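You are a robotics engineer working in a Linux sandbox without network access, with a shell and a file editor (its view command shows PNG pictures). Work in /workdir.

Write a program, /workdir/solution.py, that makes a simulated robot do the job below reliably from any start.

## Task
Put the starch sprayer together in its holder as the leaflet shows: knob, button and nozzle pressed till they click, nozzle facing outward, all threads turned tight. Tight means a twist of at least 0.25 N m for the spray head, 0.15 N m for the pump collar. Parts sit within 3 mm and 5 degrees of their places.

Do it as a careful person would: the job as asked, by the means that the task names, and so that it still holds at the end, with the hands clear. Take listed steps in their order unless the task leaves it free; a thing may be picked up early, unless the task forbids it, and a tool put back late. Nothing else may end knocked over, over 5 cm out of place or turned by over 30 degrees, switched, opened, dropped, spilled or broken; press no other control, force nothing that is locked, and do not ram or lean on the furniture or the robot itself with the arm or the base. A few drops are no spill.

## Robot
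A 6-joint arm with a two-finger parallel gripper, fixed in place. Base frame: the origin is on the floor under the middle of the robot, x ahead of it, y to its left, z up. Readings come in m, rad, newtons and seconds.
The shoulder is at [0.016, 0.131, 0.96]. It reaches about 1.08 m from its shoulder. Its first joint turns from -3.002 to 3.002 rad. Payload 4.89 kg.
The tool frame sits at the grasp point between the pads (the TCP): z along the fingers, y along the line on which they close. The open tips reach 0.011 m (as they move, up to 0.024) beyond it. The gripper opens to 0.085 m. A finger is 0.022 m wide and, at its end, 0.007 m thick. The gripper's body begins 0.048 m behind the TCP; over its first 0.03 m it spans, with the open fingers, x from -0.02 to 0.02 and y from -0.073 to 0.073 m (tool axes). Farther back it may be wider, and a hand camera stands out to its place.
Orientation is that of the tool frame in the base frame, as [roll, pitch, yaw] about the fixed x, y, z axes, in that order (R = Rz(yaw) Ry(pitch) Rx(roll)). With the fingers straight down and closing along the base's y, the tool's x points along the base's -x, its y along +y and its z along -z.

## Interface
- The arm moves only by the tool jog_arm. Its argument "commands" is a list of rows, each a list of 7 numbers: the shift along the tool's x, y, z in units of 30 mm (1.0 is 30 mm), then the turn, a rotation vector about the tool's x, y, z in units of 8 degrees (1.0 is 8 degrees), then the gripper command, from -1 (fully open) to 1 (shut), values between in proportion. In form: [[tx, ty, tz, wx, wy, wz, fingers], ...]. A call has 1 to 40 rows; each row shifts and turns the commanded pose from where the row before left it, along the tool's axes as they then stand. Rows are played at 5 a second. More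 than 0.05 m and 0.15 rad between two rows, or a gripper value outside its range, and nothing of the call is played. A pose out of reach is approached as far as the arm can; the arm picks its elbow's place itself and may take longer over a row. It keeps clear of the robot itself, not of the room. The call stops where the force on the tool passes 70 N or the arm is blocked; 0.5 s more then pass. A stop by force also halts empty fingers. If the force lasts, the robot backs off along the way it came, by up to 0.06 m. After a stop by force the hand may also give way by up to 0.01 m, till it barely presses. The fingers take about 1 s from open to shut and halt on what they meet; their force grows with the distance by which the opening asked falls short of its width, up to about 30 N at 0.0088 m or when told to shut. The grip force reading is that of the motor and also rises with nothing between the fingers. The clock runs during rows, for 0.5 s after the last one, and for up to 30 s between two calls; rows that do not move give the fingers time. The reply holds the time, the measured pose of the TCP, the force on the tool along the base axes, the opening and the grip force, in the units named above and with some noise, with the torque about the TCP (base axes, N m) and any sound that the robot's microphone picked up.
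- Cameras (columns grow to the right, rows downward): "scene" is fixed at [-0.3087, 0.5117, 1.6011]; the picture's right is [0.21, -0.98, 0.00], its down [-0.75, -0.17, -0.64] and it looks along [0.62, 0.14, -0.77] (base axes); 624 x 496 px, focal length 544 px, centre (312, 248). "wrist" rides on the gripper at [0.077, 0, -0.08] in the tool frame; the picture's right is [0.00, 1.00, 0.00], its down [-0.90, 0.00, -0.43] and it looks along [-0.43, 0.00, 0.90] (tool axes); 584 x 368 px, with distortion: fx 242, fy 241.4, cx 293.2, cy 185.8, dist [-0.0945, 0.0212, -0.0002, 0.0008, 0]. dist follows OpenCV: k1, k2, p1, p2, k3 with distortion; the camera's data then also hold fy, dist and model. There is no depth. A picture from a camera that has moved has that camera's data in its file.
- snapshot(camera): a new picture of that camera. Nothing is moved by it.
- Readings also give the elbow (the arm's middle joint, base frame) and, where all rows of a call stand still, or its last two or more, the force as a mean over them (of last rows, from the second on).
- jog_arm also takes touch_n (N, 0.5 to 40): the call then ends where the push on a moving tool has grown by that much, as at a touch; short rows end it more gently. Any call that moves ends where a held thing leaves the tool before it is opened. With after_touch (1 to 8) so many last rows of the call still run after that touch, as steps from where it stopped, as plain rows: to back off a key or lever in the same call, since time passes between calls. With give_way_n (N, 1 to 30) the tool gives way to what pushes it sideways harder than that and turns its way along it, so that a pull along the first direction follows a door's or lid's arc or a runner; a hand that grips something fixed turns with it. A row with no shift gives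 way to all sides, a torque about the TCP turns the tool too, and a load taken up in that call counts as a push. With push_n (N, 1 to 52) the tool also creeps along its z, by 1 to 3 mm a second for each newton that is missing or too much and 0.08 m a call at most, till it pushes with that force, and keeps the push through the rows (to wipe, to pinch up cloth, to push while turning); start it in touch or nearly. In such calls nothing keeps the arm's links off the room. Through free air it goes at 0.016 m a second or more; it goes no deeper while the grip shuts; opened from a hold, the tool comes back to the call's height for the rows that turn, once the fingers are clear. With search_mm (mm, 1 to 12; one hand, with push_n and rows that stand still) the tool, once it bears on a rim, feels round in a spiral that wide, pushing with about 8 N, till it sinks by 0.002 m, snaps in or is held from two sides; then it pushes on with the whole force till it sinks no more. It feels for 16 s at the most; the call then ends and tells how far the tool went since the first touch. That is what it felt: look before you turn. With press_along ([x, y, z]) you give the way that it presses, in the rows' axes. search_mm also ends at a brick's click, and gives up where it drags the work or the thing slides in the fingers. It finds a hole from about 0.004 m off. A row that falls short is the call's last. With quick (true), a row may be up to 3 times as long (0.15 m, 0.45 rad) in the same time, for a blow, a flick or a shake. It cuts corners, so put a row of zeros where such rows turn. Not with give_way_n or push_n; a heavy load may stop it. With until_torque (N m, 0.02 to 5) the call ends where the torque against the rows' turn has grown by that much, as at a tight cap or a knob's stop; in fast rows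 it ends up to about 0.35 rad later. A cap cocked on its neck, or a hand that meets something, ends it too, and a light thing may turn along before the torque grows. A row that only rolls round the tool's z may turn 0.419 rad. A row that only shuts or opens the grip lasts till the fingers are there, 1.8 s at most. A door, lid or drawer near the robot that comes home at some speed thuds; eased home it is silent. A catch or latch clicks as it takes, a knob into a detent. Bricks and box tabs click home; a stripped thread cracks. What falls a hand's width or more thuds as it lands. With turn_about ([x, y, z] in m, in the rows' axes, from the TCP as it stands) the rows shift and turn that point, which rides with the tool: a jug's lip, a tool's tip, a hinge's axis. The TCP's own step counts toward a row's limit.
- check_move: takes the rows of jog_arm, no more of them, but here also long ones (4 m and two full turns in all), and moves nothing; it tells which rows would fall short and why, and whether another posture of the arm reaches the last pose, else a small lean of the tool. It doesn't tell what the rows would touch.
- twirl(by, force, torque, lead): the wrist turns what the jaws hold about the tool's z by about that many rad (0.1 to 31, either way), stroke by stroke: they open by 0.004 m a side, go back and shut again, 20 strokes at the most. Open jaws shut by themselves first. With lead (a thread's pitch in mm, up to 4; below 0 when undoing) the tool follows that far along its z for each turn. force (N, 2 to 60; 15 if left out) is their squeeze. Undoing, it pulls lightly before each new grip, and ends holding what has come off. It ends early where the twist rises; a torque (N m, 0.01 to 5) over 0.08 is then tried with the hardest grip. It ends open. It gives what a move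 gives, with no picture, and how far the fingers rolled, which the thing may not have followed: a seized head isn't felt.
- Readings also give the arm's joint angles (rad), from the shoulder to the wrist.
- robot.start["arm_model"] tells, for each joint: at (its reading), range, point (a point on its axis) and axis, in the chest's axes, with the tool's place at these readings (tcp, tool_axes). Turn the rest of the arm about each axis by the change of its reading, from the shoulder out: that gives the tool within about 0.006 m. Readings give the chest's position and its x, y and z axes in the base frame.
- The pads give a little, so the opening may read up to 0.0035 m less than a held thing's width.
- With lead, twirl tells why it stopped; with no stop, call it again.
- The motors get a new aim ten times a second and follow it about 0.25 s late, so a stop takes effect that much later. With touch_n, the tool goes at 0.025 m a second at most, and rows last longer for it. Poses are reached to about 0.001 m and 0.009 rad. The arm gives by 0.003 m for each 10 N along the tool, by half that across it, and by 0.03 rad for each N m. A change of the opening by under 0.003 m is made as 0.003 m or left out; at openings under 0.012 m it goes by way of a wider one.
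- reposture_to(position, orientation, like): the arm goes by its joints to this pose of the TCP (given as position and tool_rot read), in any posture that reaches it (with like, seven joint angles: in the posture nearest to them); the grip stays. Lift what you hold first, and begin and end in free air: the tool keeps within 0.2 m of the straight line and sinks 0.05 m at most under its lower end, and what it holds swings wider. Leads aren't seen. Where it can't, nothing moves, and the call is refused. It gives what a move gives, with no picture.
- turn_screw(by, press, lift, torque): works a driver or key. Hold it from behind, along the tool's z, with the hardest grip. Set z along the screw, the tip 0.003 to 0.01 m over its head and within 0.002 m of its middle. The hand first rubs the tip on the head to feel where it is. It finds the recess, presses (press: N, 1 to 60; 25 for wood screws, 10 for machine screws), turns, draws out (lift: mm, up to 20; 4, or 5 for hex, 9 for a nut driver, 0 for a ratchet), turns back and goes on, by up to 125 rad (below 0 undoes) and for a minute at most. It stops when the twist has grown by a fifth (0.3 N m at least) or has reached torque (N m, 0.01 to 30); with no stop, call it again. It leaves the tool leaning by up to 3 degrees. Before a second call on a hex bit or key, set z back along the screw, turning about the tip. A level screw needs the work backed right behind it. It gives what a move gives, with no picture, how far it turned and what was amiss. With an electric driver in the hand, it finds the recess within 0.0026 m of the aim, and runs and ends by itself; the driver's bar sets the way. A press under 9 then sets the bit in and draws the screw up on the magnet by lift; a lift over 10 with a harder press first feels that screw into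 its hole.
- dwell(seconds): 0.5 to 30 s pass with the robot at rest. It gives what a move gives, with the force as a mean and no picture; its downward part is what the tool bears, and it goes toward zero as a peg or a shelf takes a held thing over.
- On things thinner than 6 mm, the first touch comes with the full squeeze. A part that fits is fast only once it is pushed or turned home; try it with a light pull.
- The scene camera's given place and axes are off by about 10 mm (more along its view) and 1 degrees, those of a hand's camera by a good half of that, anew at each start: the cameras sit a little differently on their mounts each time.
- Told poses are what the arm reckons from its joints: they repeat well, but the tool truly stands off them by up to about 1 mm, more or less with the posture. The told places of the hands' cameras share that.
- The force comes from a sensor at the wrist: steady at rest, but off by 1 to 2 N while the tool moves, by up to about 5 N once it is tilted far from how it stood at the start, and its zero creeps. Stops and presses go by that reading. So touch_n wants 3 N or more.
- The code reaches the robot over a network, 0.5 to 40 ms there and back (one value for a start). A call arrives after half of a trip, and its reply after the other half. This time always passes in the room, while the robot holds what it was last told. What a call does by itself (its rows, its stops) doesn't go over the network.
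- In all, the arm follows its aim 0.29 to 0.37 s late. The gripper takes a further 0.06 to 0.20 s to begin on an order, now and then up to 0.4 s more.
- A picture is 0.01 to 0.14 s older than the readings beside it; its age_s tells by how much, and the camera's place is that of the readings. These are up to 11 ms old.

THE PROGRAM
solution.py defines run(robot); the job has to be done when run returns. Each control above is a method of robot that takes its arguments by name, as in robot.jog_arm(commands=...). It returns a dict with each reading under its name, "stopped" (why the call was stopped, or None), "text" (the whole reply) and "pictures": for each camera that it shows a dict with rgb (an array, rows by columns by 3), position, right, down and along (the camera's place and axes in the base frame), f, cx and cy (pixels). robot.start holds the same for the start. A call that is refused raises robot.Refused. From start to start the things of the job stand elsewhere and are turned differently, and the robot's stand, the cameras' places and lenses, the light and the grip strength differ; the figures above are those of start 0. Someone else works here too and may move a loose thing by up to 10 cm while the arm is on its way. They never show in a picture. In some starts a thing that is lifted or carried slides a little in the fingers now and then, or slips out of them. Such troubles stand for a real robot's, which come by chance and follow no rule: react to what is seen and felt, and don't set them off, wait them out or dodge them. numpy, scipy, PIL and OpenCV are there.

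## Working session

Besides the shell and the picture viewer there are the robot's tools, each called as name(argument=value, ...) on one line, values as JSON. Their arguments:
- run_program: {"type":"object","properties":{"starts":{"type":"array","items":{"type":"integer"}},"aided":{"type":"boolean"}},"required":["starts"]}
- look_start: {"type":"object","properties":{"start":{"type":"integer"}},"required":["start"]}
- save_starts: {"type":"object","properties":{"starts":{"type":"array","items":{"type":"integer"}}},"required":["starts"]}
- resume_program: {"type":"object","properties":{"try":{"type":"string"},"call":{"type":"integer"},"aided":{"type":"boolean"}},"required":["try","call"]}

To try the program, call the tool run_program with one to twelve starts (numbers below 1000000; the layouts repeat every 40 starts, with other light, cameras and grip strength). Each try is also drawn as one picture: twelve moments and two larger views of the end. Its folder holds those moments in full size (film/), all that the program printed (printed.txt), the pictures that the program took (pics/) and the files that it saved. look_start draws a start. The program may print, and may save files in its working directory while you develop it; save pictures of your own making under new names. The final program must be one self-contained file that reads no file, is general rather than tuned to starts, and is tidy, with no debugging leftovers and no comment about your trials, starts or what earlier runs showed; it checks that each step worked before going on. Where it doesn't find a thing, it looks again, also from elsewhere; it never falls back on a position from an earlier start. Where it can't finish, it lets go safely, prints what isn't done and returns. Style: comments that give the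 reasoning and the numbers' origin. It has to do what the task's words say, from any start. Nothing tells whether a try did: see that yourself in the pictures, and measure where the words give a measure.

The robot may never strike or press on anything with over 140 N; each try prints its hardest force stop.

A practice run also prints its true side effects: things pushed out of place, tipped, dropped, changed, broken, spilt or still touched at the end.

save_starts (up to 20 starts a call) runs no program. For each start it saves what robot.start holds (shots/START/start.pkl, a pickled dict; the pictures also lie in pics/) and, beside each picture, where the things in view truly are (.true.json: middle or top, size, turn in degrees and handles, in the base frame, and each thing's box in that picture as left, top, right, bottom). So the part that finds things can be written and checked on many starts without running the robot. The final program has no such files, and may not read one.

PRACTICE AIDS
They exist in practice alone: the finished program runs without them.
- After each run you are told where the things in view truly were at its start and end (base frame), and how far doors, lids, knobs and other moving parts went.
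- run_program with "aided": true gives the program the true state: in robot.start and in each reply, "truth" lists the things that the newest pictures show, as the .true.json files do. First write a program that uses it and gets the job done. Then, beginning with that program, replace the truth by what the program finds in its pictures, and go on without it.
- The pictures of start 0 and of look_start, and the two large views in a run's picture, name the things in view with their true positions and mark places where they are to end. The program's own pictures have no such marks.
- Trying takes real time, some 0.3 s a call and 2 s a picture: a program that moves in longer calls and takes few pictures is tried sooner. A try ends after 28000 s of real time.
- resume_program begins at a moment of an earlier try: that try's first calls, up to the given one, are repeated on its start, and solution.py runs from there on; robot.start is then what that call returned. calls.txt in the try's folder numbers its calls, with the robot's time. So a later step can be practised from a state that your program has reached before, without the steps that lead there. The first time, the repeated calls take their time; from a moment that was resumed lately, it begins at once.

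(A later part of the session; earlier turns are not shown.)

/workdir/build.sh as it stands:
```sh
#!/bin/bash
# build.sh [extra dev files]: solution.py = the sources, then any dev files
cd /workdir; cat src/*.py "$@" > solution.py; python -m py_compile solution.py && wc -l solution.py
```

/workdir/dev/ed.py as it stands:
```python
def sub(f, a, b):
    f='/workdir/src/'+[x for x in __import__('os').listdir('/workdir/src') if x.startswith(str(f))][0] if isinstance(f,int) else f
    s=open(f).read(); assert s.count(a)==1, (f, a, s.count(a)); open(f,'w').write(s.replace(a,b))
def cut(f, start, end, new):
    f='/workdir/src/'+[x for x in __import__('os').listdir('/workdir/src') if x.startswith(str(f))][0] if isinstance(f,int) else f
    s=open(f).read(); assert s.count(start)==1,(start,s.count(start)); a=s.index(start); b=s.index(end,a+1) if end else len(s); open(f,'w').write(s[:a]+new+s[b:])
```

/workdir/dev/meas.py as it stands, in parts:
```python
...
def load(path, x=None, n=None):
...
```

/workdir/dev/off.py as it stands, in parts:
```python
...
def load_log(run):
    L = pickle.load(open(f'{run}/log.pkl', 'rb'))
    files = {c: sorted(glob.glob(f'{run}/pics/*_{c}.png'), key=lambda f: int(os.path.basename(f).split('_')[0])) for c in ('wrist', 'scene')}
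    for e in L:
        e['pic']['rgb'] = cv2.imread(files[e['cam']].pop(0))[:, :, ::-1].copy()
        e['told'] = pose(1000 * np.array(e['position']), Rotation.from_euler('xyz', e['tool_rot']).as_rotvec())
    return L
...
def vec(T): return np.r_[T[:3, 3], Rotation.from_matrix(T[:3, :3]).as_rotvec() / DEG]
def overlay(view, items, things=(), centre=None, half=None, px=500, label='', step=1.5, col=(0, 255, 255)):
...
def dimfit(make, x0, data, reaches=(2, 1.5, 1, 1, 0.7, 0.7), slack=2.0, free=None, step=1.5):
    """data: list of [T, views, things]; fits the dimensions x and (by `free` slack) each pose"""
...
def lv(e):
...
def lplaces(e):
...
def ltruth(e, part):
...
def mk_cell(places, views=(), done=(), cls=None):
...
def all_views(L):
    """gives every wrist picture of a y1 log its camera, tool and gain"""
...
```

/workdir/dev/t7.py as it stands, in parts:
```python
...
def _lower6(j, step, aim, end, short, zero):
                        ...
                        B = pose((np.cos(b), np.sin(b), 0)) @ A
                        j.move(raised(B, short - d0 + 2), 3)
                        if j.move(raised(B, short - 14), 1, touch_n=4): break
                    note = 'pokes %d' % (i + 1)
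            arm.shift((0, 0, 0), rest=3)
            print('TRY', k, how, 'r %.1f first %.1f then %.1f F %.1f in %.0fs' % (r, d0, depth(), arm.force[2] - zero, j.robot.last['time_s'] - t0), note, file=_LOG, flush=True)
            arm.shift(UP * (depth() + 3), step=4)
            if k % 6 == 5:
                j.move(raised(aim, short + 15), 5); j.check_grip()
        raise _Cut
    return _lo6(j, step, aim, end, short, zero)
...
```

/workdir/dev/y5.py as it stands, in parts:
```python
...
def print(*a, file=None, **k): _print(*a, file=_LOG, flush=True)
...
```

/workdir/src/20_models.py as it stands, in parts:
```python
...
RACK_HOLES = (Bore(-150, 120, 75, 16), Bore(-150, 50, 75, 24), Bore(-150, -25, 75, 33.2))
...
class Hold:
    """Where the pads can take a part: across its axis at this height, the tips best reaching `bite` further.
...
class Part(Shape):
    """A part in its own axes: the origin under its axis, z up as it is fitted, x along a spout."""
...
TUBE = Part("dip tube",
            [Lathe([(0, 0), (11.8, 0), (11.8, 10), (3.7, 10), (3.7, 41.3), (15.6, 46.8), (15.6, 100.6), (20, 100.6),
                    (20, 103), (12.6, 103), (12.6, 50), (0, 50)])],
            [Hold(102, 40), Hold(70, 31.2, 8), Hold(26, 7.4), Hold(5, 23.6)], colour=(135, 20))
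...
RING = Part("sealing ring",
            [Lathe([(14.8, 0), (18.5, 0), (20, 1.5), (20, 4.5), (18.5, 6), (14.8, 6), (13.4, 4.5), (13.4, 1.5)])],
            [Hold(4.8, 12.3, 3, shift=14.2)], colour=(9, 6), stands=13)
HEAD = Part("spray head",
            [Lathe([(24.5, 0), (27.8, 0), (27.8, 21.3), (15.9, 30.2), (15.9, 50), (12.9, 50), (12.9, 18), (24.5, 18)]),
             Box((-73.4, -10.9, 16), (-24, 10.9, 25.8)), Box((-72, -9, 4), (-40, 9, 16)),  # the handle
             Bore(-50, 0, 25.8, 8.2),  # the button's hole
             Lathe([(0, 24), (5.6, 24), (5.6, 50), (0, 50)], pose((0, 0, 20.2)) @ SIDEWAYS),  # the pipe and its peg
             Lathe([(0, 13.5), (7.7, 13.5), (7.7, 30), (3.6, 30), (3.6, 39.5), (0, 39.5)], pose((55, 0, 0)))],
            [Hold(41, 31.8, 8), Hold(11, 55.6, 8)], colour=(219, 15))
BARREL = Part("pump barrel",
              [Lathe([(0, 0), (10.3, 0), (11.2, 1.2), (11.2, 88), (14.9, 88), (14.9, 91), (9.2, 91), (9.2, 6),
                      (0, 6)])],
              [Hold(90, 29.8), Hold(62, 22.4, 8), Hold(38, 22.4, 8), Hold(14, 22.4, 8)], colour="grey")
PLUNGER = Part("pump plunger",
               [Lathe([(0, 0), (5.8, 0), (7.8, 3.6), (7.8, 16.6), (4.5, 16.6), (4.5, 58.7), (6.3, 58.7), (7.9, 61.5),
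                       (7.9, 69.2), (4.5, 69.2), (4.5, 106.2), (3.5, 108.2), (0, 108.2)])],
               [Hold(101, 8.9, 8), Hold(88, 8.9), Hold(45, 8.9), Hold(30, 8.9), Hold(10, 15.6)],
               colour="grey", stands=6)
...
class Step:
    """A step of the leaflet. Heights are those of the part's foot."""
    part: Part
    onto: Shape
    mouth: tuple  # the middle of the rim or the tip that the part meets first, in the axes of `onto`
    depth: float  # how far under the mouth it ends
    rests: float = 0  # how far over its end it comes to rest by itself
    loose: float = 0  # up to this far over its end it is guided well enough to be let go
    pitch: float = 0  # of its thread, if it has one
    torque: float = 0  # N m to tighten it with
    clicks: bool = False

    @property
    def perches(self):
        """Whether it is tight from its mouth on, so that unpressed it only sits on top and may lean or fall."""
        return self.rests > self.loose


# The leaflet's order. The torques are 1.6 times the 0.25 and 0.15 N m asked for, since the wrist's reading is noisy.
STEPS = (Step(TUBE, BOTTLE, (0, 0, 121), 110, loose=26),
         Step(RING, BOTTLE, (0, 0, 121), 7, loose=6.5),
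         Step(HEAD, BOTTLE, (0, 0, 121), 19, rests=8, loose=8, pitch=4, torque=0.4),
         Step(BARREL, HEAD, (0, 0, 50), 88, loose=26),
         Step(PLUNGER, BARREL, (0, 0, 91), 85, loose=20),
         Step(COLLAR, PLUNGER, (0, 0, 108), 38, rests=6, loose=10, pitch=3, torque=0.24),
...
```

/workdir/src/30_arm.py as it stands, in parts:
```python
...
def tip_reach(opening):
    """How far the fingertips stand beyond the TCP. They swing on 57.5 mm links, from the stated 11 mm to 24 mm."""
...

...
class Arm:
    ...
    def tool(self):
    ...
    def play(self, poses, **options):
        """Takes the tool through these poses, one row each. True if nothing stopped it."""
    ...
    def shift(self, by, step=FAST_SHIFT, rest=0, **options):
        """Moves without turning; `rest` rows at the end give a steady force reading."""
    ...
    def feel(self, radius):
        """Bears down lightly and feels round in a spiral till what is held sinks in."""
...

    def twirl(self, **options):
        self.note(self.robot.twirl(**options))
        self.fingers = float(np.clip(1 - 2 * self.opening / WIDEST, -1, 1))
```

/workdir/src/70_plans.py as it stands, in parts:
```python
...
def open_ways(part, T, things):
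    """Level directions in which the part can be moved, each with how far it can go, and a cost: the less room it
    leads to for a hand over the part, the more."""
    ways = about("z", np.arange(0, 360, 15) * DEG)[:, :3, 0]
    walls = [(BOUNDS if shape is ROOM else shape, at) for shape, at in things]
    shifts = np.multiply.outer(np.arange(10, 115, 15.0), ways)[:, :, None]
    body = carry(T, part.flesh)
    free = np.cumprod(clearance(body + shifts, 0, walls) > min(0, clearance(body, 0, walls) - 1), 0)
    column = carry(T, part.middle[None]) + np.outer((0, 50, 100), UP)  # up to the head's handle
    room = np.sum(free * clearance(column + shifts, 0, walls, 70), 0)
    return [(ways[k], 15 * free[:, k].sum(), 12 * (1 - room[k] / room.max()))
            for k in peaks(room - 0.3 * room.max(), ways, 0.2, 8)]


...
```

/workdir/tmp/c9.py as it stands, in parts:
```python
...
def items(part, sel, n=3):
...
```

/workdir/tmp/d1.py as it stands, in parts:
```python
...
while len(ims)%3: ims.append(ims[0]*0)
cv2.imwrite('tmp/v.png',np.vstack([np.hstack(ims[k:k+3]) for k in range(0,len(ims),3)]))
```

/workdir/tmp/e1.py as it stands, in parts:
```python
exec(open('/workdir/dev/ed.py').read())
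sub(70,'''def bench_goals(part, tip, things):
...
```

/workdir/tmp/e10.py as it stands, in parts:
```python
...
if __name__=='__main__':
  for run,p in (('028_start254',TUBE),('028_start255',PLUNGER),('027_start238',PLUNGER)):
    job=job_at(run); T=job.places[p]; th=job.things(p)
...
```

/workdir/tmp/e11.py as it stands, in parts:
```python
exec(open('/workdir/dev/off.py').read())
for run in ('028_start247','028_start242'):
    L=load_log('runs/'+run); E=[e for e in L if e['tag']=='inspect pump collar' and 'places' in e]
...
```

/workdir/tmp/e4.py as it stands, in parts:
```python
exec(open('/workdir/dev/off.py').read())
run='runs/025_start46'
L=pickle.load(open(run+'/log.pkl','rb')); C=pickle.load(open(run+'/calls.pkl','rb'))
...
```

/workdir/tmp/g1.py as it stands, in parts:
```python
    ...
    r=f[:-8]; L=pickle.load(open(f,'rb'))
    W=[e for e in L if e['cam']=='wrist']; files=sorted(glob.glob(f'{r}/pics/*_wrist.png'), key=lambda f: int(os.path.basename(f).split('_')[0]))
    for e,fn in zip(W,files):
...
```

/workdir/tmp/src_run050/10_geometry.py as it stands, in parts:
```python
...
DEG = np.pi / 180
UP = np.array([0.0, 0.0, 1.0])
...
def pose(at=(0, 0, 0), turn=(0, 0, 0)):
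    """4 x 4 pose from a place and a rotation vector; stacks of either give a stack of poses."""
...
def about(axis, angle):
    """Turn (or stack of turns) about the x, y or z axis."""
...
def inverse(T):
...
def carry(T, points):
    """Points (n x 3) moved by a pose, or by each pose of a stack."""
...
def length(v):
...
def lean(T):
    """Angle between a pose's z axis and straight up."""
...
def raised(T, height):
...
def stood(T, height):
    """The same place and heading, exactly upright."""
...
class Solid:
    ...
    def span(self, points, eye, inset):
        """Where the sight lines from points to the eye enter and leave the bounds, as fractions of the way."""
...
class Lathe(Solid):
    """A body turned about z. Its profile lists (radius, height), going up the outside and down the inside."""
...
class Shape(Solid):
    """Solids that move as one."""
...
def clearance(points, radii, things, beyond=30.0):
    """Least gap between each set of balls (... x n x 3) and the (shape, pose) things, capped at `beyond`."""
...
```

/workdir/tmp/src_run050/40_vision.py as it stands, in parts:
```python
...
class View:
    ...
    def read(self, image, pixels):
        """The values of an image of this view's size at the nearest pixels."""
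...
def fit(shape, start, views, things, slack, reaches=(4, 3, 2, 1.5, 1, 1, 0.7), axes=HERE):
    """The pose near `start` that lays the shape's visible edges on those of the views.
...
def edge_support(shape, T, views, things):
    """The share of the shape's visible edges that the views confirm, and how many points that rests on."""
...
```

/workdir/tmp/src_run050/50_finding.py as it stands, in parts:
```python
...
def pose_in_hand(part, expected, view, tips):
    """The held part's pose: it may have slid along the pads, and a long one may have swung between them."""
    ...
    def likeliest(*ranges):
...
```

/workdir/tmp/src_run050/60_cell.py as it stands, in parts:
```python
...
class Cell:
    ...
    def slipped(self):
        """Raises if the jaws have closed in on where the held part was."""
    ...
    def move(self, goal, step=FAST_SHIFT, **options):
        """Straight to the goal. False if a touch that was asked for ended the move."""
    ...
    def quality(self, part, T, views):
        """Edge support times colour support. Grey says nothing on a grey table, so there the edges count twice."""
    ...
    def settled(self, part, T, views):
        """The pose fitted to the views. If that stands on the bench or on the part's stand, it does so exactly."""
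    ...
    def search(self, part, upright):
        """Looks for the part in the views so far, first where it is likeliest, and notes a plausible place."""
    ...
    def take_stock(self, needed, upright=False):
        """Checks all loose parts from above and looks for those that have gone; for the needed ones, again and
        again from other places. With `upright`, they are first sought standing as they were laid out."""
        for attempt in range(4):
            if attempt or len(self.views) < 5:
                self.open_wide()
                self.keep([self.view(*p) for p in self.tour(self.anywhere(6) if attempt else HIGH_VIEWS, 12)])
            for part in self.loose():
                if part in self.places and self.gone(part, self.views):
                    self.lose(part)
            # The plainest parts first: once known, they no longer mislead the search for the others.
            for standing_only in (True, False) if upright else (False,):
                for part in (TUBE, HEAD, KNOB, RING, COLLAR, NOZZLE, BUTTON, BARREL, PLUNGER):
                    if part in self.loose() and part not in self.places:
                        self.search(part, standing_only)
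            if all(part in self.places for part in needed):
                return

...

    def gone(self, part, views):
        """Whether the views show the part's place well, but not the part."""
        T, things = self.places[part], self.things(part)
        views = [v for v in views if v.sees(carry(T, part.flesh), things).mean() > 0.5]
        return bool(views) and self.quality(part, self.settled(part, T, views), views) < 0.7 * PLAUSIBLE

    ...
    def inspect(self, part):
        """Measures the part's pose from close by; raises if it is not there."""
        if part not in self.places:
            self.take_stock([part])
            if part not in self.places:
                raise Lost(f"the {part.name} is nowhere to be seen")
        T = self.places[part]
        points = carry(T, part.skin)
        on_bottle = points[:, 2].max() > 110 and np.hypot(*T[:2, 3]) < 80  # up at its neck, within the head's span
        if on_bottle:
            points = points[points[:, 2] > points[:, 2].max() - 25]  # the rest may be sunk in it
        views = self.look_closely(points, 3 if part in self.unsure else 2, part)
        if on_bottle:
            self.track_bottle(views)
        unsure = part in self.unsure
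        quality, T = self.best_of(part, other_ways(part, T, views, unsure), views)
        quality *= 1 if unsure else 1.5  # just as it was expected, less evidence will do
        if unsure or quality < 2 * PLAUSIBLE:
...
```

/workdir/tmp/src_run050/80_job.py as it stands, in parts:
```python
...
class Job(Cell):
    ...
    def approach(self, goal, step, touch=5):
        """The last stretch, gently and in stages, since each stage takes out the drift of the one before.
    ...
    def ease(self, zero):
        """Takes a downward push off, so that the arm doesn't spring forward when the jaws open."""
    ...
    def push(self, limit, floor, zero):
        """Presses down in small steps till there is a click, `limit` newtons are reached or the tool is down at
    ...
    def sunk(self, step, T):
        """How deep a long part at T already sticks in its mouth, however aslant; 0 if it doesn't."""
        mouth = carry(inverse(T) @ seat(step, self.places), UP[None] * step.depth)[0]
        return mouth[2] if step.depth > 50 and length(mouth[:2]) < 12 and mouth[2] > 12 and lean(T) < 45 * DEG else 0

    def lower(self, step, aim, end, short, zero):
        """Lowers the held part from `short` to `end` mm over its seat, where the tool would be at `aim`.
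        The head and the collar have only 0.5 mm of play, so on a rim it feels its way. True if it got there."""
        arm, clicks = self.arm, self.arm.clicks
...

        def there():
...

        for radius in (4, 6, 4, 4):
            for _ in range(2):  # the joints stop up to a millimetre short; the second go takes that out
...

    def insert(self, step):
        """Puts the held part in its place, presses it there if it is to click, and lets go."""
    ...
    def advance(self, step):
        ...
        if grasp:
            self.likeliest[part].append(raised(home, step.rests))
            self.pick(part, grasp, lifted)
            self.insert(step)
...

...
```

```bash
cd /workdir && cat > tmp/g2.py <<'E'
exec(open('/workdir/dev/off.py').read())
L=load_log('runs/053_start422'); all_views(L); P=lplaces(L[44])
done=[TUBE,RING,HEAD,BARREL]
for rng in ((45,51),(51,57),(51,69),(69,75)):
    V=[lv(e) for e in L[rng[0]:rng[1]] if e['cam']=='wrist']
    c=mk_cell(P,V,done); c.likeliest[PLUNGER]=[stood(h.at,6) for h in RACK_HOLES]+[pose((0,0,70))]
    t=ltruth(L[46],PLUNGER)
    T0=pose((-0.4,1,99.5))
    c.places[PLUNGER]=T0
    S=c.settled(PLUNGER,T0,V)
    print(rng,'gone',c.gone(PLUNGER,V),'q',round(c.quality(PLUNGER,S,V),2),vec(S),carry(S,np.array([[0,0,54]]))[0]-t[0])
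    del c.places[PLUNGER]; c.search(PLUNGER,False)
    print('   search',vec(c.places[PLUNGER]) if PLUNGER in c.places else None, PLUNGER in c.places and c.quality(PLUNGER,c.places[PLUNGER],V))
E
python tmp/g2.py; sed -n 1,152p src/50*
```

```text
(45, 51) gone True q 0.43 [-2.28  0.3  97.    1.13  3.56  0.04] [-0.43  0.16 -1.82]
   search None False
(51, 57) gone True q 0.08 [-0.09  2.   99.37  0.69 -0.3  -0.  ] [-1.87  2.27  0.66]
   search [-115.48  -55.43   -0.      0.     -0.    -75.4 ] 0.1447880447702178
(51, 69) gone True q 0.08 [ 0.36  3.37 98.82  1.81 -0.51  0.  ] [-1.62  2.6   0.08]
   search None False
(69, 75) gone False q 0.44 [-2.99 -1.78 99.5  -2.55  2.42 -0.  ] [-2.21  1.54  0.69]
   search None False


# ---------------------------------------------------------------- finding things

def ramp(value, zero, one):
    """A soft threshold: 0 at `zero`, 1 at `one`."""
    return np.clip((value - zero) / (one - zero), 0, 1)


def best(candidates):
    """Of (score, pose) pairs, the one that scores highest."""
    return max(candidates, key=lambda candidate: candidate[0], default=(0, None))


def peaks(scores, places, apart, count):
    """Indices of the highest scores above zero whose places lie well apart."""
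    scores, found = scores.copy(), []
    while len(found) < count and scores.max(initial=0) > 0:
        found.append(np.argmax(scores))
        scores[length(places - places[found[-1]]) < apart] = 0
    return found


def climb(score, poses, spread, rounds, settle=lambda poses: poses):
    """Random search: keeps the best poses and tries others around them, ever nearer.
    `spread` is in mm along and degrees about the frame's axes."""
    random = np.random.default_rng(1)
    for k in range(rounds):
        kept = np.resize(poses[np.argsort(-in_batches(score, poses))[:12]], (300, 4, 4))
        jolt = random.normal(size=(300, 6)) * spread * 0.65 ** k
        jolt[:12] = 0
        poses = settle(pose(kept[:, :3, 3] + jolt[:, :3], jolt[:, 3:] * DEG) @ pose(-kept[:, :3, 3]) @ kept)
    return poses[np.argmax(score(poses))]


def find_bench(view, reach, turn, height):
    """How well the fixture's edges match the view, and its pose, sought within `reach` mm and `turn` degrees.

    Whatever the light's cast, the wooden stands are browner than the table round them and than the bottle."""
    red, green, blue = cv2.split(view.rgb)
    brown = cv2.GaussianBlur(ramp(np.minimum(red - green, green - blue) / (red + 20), 0, 0.3), (0, 0), 2)
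    around = np.column_stack(grid(np.arange(-220, 190, 45.0), np.arange(-200, 170, 45.0), [0]))
    around = np.vstack([around[FIXTURE.distance(around) > 20], np.tile([0, 0, 75], (12, 1))])  # table and bottle
    wood = FIXTURE.filling(40)

    def colour(poses):
        inside, outside = (view.read(brown, view.project(carry(poses, points))).mean(-1) for points in (wood, around))
        return inside - outside

    def score(poses):
        return colour(poses) + rough_match(LANDMARKS, poses, view, 12)

    x, y, turn = grid(*[np.arange(-reach, reach + 1, 20.0)] * 2, np.arange(-turn, turn + 1, 10) * DEG)
    places = np.column_stack([x, y, 0 * x + height])
    shown = view.sees(places, [])
    poses = pose(places[shown], np.outer(turn[shown], UP))
    found = []
    ends = carry(poses, np.array([[-150.0, 0, 0], [0, 0, 0]])).reshape(-1, 6)  # of the rack and the holder
    for k in peaks(in_batches(colour, poses), ends, 70, 12):
        T = climb(score, poses[k:k + 1], (12, 12, 0, 0, 0, 6), 7)
        T = fit(LANDMARKS, T, [view], [(BOTTLE, T)], (10, 10, 10, 1, 1, 3), (3, 2, 1.5, 1))
        share, count = edge_support(LANDMARKS, T, [view], [(BOTTLE, T)])
        found.append((share * min(1, count / 300), stood(T, height)))  # under 300 points, little of it is in view
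    return best(found)


def evidence(part, view):
    """How much each pixel looks like the part (0 to 1). The views are balanced so that the table reads 128."""
    if part not in view.evidence:
        hue, saturation, value = cv2.split(cv2.cvtColor(view.rgb / 128, cv2.COLOR_RGB2HSV))
        if part.colour == "black":
            like = ramp(value, 0.6, 0.4) * ramp(saturation, 0.45, 0.25)
        elif part.colour == "grey":  # like the table: only light and shade set it off
            around = cv2.medianBlur(np.uint8(np.clip(100 * value, 1, 255)), 41) / 100
            like = ramp(np.abs(value / around - 1), 0.03, 0.25) * ramp(saturation, 0.45, 0.25)
        else:
            middle, width = part.colour
            like = np.exp(-0.5 * (wrap((hue - middle) * DEG) / (width * DEG)) ** 2) * ramp(saturation, 0.2, 0.45)
        view.evidence[part] = np.float16(cv2.GaussianBlur(np.float32(like), (0, 0), 1))
    return view.evidence[part]


def colour_support(part, T, views, things):
    """The share of the part's visible body that has its colour. Where a bright colour burns out at the camera's 255,
    its hue shifts, so such a pixel can speak for the part but hardly against it."""
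    body, agreeing, count = carry(T, part.flesh), 0.0, 5.0  # the 5 keeps a few lucky points from counting as proof
    for view in views:
        pixels = view.project(body[view.sees(body, things)])
        marks, raw = view.read(evidence(part, view), pixels), view.read(view.raw, pixels)
        burnt = (raw.max(-1) > 245) & (raw.min(-1) < 215)  # and yet not white
        agreeing += marks.sum()
        count += np.where(burnt, marks.clip(min=0.1), 1).sum()
    return agreeing / count


def likeness(part, poses, views):
    """For many poses at once, how well the views show the part there by its colour and its edges."""
    step = length(part.high - part.low) / 12
    return sum((0.5 * view.read(evidence(part, view), view.project(carry(poses, part.flesh))).mean(-1)
                + rough_match(part, poses, view, step) for view in views), np.zeros(len(poses)))


def likely_spots(part, views, things, heights, count):
    """Points over the bench, well apart, at which the views agree on the part's colour."""
    spots = np.column_stack(grid(np.arange(-450, 297, 5.0), np.arange(-405, 270, 5.0), heights))
    marks = np.array([view.read(evidence(part, view) * view.open, view.project(spots)) for view in views])
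    worth = marks.sum(0) > 0.8  # about one clear sighting
    spots, marks, seen = spots[worth], marks[:, worth], []
    for view in views:
        behind = view.eye + (spots - view.eye) * view.eye[2] / (view.eye[2] - spots[:, 2:] + 1e-9)
        seen.append(view.sees(behind if part.colour in ("black", "grey") else spots, things))  # against bare table
    score = np.sum(marks * seen, 0) / (np.sum(seen, 0) + 1)
    return spots[peaks(score - 0.15, spots[:, :2], 25, count)]


def pose_at(part, spot, views, things, posture):
    """The pose that best explains the views, given that some bit of the part is at the spot, and that it is
    "upright", "lying" or "any way" up."""
    views = sorted((v for v in views if v.sees(spot[None], things)[0]), key=lambda v: length(v.eye - spot))[:4]

    def score(poses):
        return likeness(part, poses @ pose(-part.middle), views)

    def settle(poses):
        """What is nearly down on the bench, or sunk in it, rests on it."""
        lowest = carry(poses, part.skin - part.middle)[..., 2].min(-1)
        poses[:, 2, 3] -= lowest * (lowest < 6)
        return poses

    random = np.random.default_rng(2)
    count = 300 if posture == "upright" else 2500
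    turns = about("z", random.uniform(-np.pi, np.pi, count))
    if posture != "upright":
        tips = np.arccos(random.uniform(-1.2, 1.2, count).clip(-1, 1) * (posture != "lying"))
        turns = turns @ about("y", tips) @ turns[::-1]
    poses = pose(spot) @ turns @ pose(part.middle - random.choice(part.flesh, count))
    if posture == "upright":
        poses[:, 2, 3] = part.middle[2] + part.stands
        T = climb(score, poses, (5, 5, 0, 0, 0, 20), 4)
    else:
        sway = 15 * (posture != "lying")
        T = climb(score, settle(poses), (5, 5, 3, sway, sway, 15), 6, settle)
    return T @ pose(-part.middle)


def other_ways(part, T, views, may_flip):
    """The pose T with those that are easily taken for it: end for end, and spun about the part's axis."""
    ends = [T, T @ along("z", part.high[2]) @ DOWN] if may_flip else [T]
    spins = [end @ about("z", np.arange(0, 360, 3) * DEG) for end in ends if not part.round]
    return ends + [poses[np.argmax(likeness(part, poses, views))] for poses in spins]
```

```bash
cd /workdir && python - <<'E'
exec(open('/workdir/dev/ed.py').read())
sub(20,'''[Lathe([(0, 0), (10.3, 0), (11.2, 1.2), (11.2, 88),''','''[Lathe([(0, 0), (10.3, 0), (11.2, 1.2), (11.2, 88),''')
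sub(20,'''    pitch: float = 0  # of its thread''','''    ledge: float = 0  # a long part can hang this far over its end, where a shoulder meets a rim
    pitch: float = 0  # of its thread''')
sub(20,'110, loose=26),','110, loose=26, ledge=53),')
sub(20,'88, loose=26),','88, loose=26, ledge=45),')
sub(20,'85, loose=20),','85, loose=20, ledge=27),')
sub(30,'''    def twirl(self''','''    def wriggle(self, axis):
        """Bears down lightly and twists 15 degrees either way about the upright through the point `axis`."""
        turns = about("z", 15 * DEG * np.sin(np.linspace(-0.4, 2 * np.pi, 15).clip(min=0)))
        self.play(pose(axis) @ turns @ pose(-axis) @ self.tool, push_n=6, press_along=(-self.tool[2, :3]).tolist())

    def twirl(self''')
sub(60,'''                if part in self.places and self.gone(part, self.views):''','''                if part in self.places and not self.on_bottle(part) and self.gone(part, self.views):''')
sub(60,'''    def gone(self, part, views):''','''    def on_bottle(self, part):
        """Whether the part is up at the bottle's neck, within the head's span. It may be sunk in so far that only a
        close look shows it."""
        T = self.places[part]
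        return carry(T, part.skin)[:, 2].max() > 110 and length(T[:2, 3]) < 80

    def gone(self, part, views):''')
sub(60,'''        points = carry(T, part.skin)
        on_bottle = points[:, 2].max() > 110 and np.hypot(*T[:2, 3]) < 80  # up at its neck, within the head's span
''','''        points, on_bottle = carry(T, part.skin), self.on_bottle(part)
''')
sub(80,'''            self.likeliest[part].append(raised(home, step.rests))
''','''            self.likeliest[part] += [raised(home, up) for up in {step.rests, step.ledge or step.rests}]
''')
sub(80,'''        return mouth[2] if step.depth > 50 and''','''        return mouth[2] if step.ledge and''')
cut(80,'''        for radius in (4, 6, 4, 4):''','''    def insert(''','''        for radius in (4, 6, 4, 4, 4):
            for _ in range(2):  # the joints stop up to a millimetre short; the second go takes that out
                self.move(raised(aim, short + 3), 3)
            # The arm stops 0.35 s after a touch. At 1 mm a row the push stays under the 9 N that swing a part
            # round between the pads.
            self.approach(raised(aim, max(end - 1, step.rests - 2)), 1, touch=4)
            if step.perches:  # only a push tells its bore from its rim; 12 N don't yet slide it in the pads
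                self.push(12, aim[2, 3] + near - 1, zero)
                if not there():
                    self.ease(zero)
            caught = arm.tool[2, 3]
            # A taper leads a long part in as far as its shoulder. A twist gets that over the rim without dragging
            # the foot, which would swing the part.
            if not there() and step.ledge and caught - aim[2, 3] < step.depth - 3:
                arm.wriggle((arm.tool @ self.grip)[:3, 3])
            if not there() and arm.tool[2, 3] > caught - 2:
                arm.feel(radius)
            self.slipped()
            if there():
                return True
            short = (arm.tool - aim)[2, 3]
            if arm.tool[2, 3] < caught - 2:  # past one rim, if not yet down
                aim = pose((arm.tool - aim)[:3, 3] * (1, 1, 0)) @ aim
            elif radius == 6 and short > step.depth - 2:  # still outside: the aim is farther off than a spiral reaches
                break
            arm.shift(3 * UP)
        return False

''')
E
grep -n "depth > 50" src/*.py; cat > tmp/d2.py <<'E'
exec(open('/workdir/dev/off.py').read())
data=[]
for r,ks in (('025_start46',(50,51,52)),('028_start242',(68,69,70)),('028_start255',(53,54,55))):
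    L=load_log('runs/'+r); all_views(L)
    nxt=[e for e in L[ks[-1]+1:] if 'places' in e and 'pump barrel' in e['places']]
    e=nxt[0] if nxt else L[ks[-1]]
    T=e['places']['pump barrel']; print(r,ks,vec(T),carry(T,BARREL.middle[None]),ltruth(L[ks[0]],BARREL)[:3])
    data.append([T,[lv(L[k]) for k in ks],[(s,t) for s,t in lplaces(e).items() if s is not BARREL]])
def make(r0,h0,r1,r2,h,ri):
    return Shape(Lathe([(0,0),(r0,0),(r1,h0),(r1,h),(r2,h),(r2,91),(ri,91),(ri,6),(0,6)]))
x=dimfit(make,[9.5,5,11.4,14.9,88,9.2],data,(3,2,2,1.5,1,1,.7,.7),slack=np.array([2,2,2,2,2,2]),free=[2,2,2,3,3,.01])
print(x)
S=make(*x); ims=[]
for T,V,th in data:
    print([np.round(edge_support(s,T,V,th),2) for s in (S,BARREL)])
    for v in V: ims.append(overlay(v,[(S,T)],th,centre=carry(T,S.middle[None])[0],half=56,px=400,step=2.5))
cv2.imwrite('tmp/v.png',np.hstack([ims[k] for k in (2,4,5,7)]))
E
python tmp/d2.py
```

```text
025_start46 (50, 51, 52) [-287.21   27.12   16.21  -69.98  -69.55  -69.26] [[-286.93   72.62   15.73]] (array([-287.26,   70.61,   12.37]), 88, -47.0)
028_start242 (68, 69, 70) [  34.9  -158.22   10.93  -51.86  -76.38  -53.82] [[  18.13 -115.96   12.62]] (array([  19.18, -116.67,   12.11]), 88, 13.0)
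028_start255 (53, 54, 55) [ -67.86 -153.59   12.24  -47.49  -78.12  -49.43] [[ -88.79 -113.23   14.05]] (array([ -89.19, -112.51,   12.75]), 88, -139.0)
[ 8.92  3.96 11.72 14.68 87.75  9.49]
[array([  0.47, 320.  ]), array([  0.4, 328. ])]
[array([  0.73, 327.  ]), array([  0.52, 328.  ])]
[array([  0.78, 345.  ]), array([  0.61, 353.  ])]
```

View /workdir/tmp/v.png

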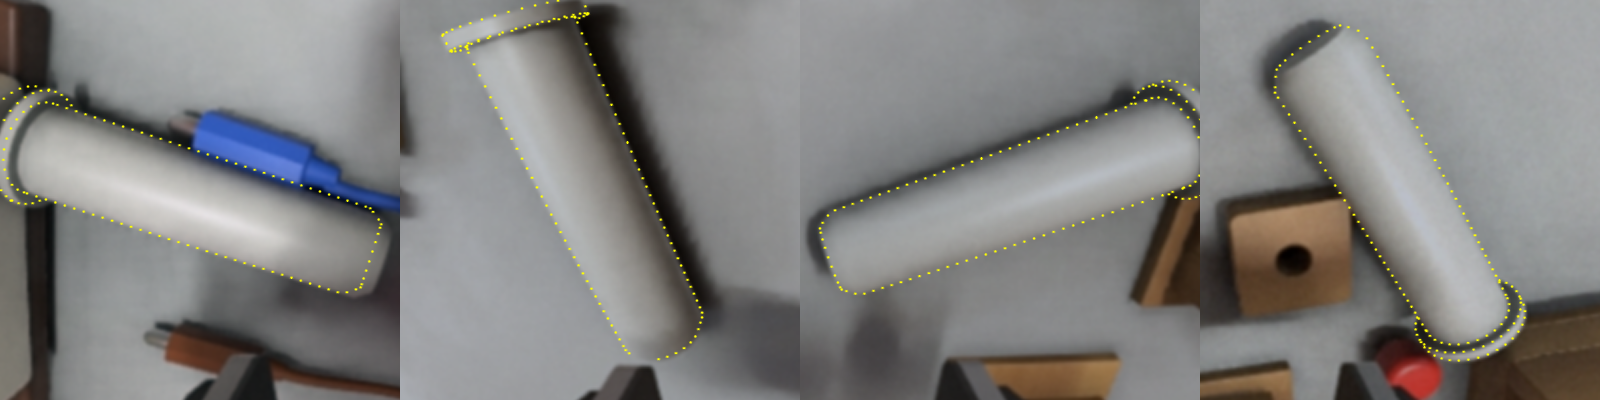

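```bash
cd /workdir && cat > tmp/d3.py <<'E'
exec(open('/workdir/dev/off.py').read())
def mk(r0,h0,r1,r2,h,ri): return Part('pump barrel',[Lathe([(0,0),(r0,0),(r1,h0),(r1,h),(r2,h),(r2,91),(ri,91),(ri,6),(0,6)])],[],colour='grey')
NEW=mk(9.2,4.6,11.7,14.9,88,9.4)
data=[];hand=[]
for f in sorted(glob.glob('runs/0[45]*/log.pkl'))[::2]:
    r=f[:-8]; L=pickle.load(open(f,'rb'))
    W=[e for e in L if e['cam']=='wrist']; files=sorted(glob.glob(f'{r}/pics/*_wrist.png'), key=lambda f: int(os.path.basename(f).split('_')[0]))
    def ld(i):
        e=W[i]; e['pic']['rgb']=cv2.imread(files[i])[:,:,::-1].copy(); e['told']=pose(1000*np.array(e['position']),Rotation.from_euler('xyz',e['tool_rot']).as_rotvec()); return e
    ks=[i for i,e in enumerate(W) if e['tag']=='inspect pump barrel'][:2]
    if len(ks)<2 or len(files)!=len(W): continue
    es=[ld(i) for i in ks]; t=ltruth(es[0],BARREL)
    if not t or t[1]>2 or t[0][2]>60: continue
    P=lplaces(es[0]); data.append([P[BARREL],[lv(e) for e in es],[(s,x) for s,x in P.items() if s is not BARREL],t[0]])
    k=[i for i,e in enumerate(W) if e.get('held')=='pump barrel' and 'check_grip' in e['tag']]
    if k: hand.append(ld(k[0]))
print(len(data))
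for p in (BARREL,NEW):
    E=[];Q=[]
    for T,V,th,t in data:
        T=fit(p,T,V,th,(3,3,3,8,8,8)); l=lean(T)/DEG; T=fit(p,stood(T,0),V,th,(3,3,.01,.01,.01,8),(3,2,1.5,1,1,.7)); E.append([*(T[:2,3]-t[:2]),l]); Q.append(edge_support(p,T,V,th)[0])
    print('upright',np.mean(E,0),np.std(E,0),np.mean(Q).round(2),np.min(Q).round(2))
    E=[];Q=[]
    for e in hand:
        v=lv(e); ex=e['tool']@e['grip']; t=ltruth(e,BARREL); T=pose_in_hand(p,ex,v,tip_reach(29)); Q.append(edge_support(p,T,[v],[])[0])
        E.append([*(inverse(e['tool'])[:3,:3]@(carry(T,np.array([[0,0,45.5]]))[0]-t[0])),lean(T)/DEG-t[1]])
    print('hand',np.mean(E,0),np.std(E,0),np.mean(Q).round(2),np.min(Q).round(2))
D=[d[:3] for d in data[:20]]
print(dimfit(mk,[9.2,4.6,11.7,14.9,88,9.4],D,(1.5,1,1,.7,.7),slack=np.array([1,1,2,2,1,2]),free=[2,2,.01,.01,.01,.01]))
E
python tmp/d3.py
```

```text
30
upright [ 0.13 -0.21  0.59] [0.62 0.61 0.25] 0.56 0.39
hand [-0.1  -0.    0.22 -0.13] [0.52 0.71 0.64 0.51] 0.55 0.4
upright [ 0.06 -0.15  0.5 ] [0.51 0.52 0.33] 0.56 0.24
hand [-0.11 -0.02  0.31 -0.03] [0.51 0.7  0.68 0.46] 0.59 0.32
[ 8.51  4.   11.48 14.89 88.15  9.39]
```

```bash
cd /workdir && sed -i 's/NEW=mk(9.2,4.6,11.7,14.9,88,9.4)/NEW=mk(8.8,4.2,11.5,14.9,88,9.4)/; s/^D=\[d/#&/; s/^print(dimfit/#&/; s/np.min(Q).round(2)/np.sort(Q)[:4].round(2)/' tmp/d3.py && python tmp/d3.py
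```

```text
30
upright [ 0.13 -0.21  0.59] [0.62 0.61 0.25] 0.56 [0.39 0.41 0.41 0.47]
hand [-0.1  -0.    0.22 -0.13] [0.52 0.71 0.64 0.51] 0.55 [0.4  0.42 0.45 0.46]
upright [ 0.04 -0.13  0.6 ] [0.52 0.6  0.45] 0.58 [0.37 0.42 0.45 0.49]
hand [-0.05 -0.02  0.27 -0.01] [0.54 0.71 0.66 0.46] 0.58 [0.34 0.34 0.41 0.46]
```

```bash
cd /workdir && python - <<'E'
exec(open('/workdir/dev/ed.py').read())
cut(20,'''              [Lathe([(0, 0), (10.3, 0), (11.2, 1.2)''','PLUNGER =','''              [Lathe([(0, 0), (8.8, 0), (11.5, 4.2), (11.5, 88), (14.9, 88), (14.9, 91), (9.4, 91), (9.4, 6), (0, 6)])],
              [Hold(90, 29.8), Hold(62, 23, 8), Hold(38, 23, 8), Hold(16, 23, 8)], colour="grey")
''')
sub(70,'''    room = np.sum(free * clearance(column + shifts, 0, walls, 70), 0)
''','''    rooms = free * clearance(column + shifts, 0, walls, 70)
    gains = rooms.max(0) >= min(70, clearance(column, 0, walls, 70) + 10)  # along a wall it only gets into a corner
    room = gains * rooms.sum(0)
''')
E
awk 'length>120' src/*.py; cat tmp/m5.py; grep -n "def clearance" -A22 src/10*
```

```text
"""m5.py NAME tip turn [run]: ideal play of draws till a grasp exists"""
import sys; args=sys.argv[1:]; __name__='x'
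exec(open('/workdir/tmp/m3.py').read())
name,tip,turn=args[0],int(args[1]),int(args[2]); part=BYNAME[name]
arm,P=setup(args[3] if len(args)>3 else '044_start735',name)
P={s:t for s,t in P.items() if s not in PARTS or PARTS.index(s)<PARTS.index(part)}
things=list(P.items()); out=[]; worst=0
def grasp(T): return any(choose_grasp(arm,part,T,bench_goals(part,t,things,np.random.default_rng(1)),things) for t in (0,90*DEG,180*DEG))
for x in ((-101,) if part is KNOB else (-110,)):
    row=[]
    for y in (-20,0,20):
        T=lying(part,x,y,turn,tip); s=''; failed=[]; last=np.zeros(3)
        if clearance(carry(T,part.skin),0,[(FIXTURE,HERE)])<-4: row.append('##'); continue
        for n in range(5):
            if grasp(T): s+='G'; break
            t=time.process_time(); p=drawing_out(arm,part,T,things,failed,last); worst=max(worst,time.process_time()-t)
            if p is None: s+='X'; break
            failed.append(p[0]); L=length(p[1]); last=p[1]
            s+='%s%.0f/%1.0f:%.0f '%('b' if p[3] else 'o' if p[2] else 'p',np.arctan2(p[1][1],p[1][0])/DEG,lean(p[0]@DOWN)/DEG/10,L)
            T=pose(unit(p[1])*(L/2 if p[3] else L-8))@T
        row.append(s)
    out.append('%d: '%x+' | '.join(row))
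print(name,tip,turn,'cpu %.0f worst plan %.0f'%(time.process_time(),worst)); print('\n'.join(out))
259:def clearance(points, radii, things, beyond=30.0):
260-    """Least gap between each set of balls (... x n x 3) and the (shape, pose) things, capped at `beyond`."""
261-    sets = points.reshape(-1, *points.shape[-2:])
262-    middles = sets.mean(1)
263-    sizes = (length(sets - middles[:, None]) + radii).max(1, initial=0)
264-    gaps = np.full(len(sets), float(beyond))
265-    for shape, T in things:
266-        for solid in shape.solids:
267-            back = solid.back @ inverse(T)
268-            near = solid.distance(carry(back, middles)) - sizes < gaps
269-            if near.any():
270-                gaps[near] = np.minimum(gaps[near], (solid.distance(carry(back, sets[near])) - radii).min(1))
271-    return gaps.reshape(points.shape[:-2])
```

```bash
cd /workdir && nproc; (timeout 280 python tmp/m5.py "thumb button" 90 0 & timeout 280 python tmp/m5.py "spray nozzle" 90 60 & wait) 2>&1 | cut -c1-200; ./build.sh dev/spy.py dev/y1.py
```

```text
2
thumb button 90 0 cpu 142 worst plan 21
-110: p-90/3:82 G | p75/4:20 b75/3:22 p75/3:74 G | o-90/2:40 p-90/4:82 G
spray nozzle 90 60 cpu 190 worst plan 23
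-110: p75/5:60 o75/0:74 G | p75/4:30 p75/5:30 G | o-90/2:40 p-90/3:20 p-90/3:82 G
2225 solution.py
```

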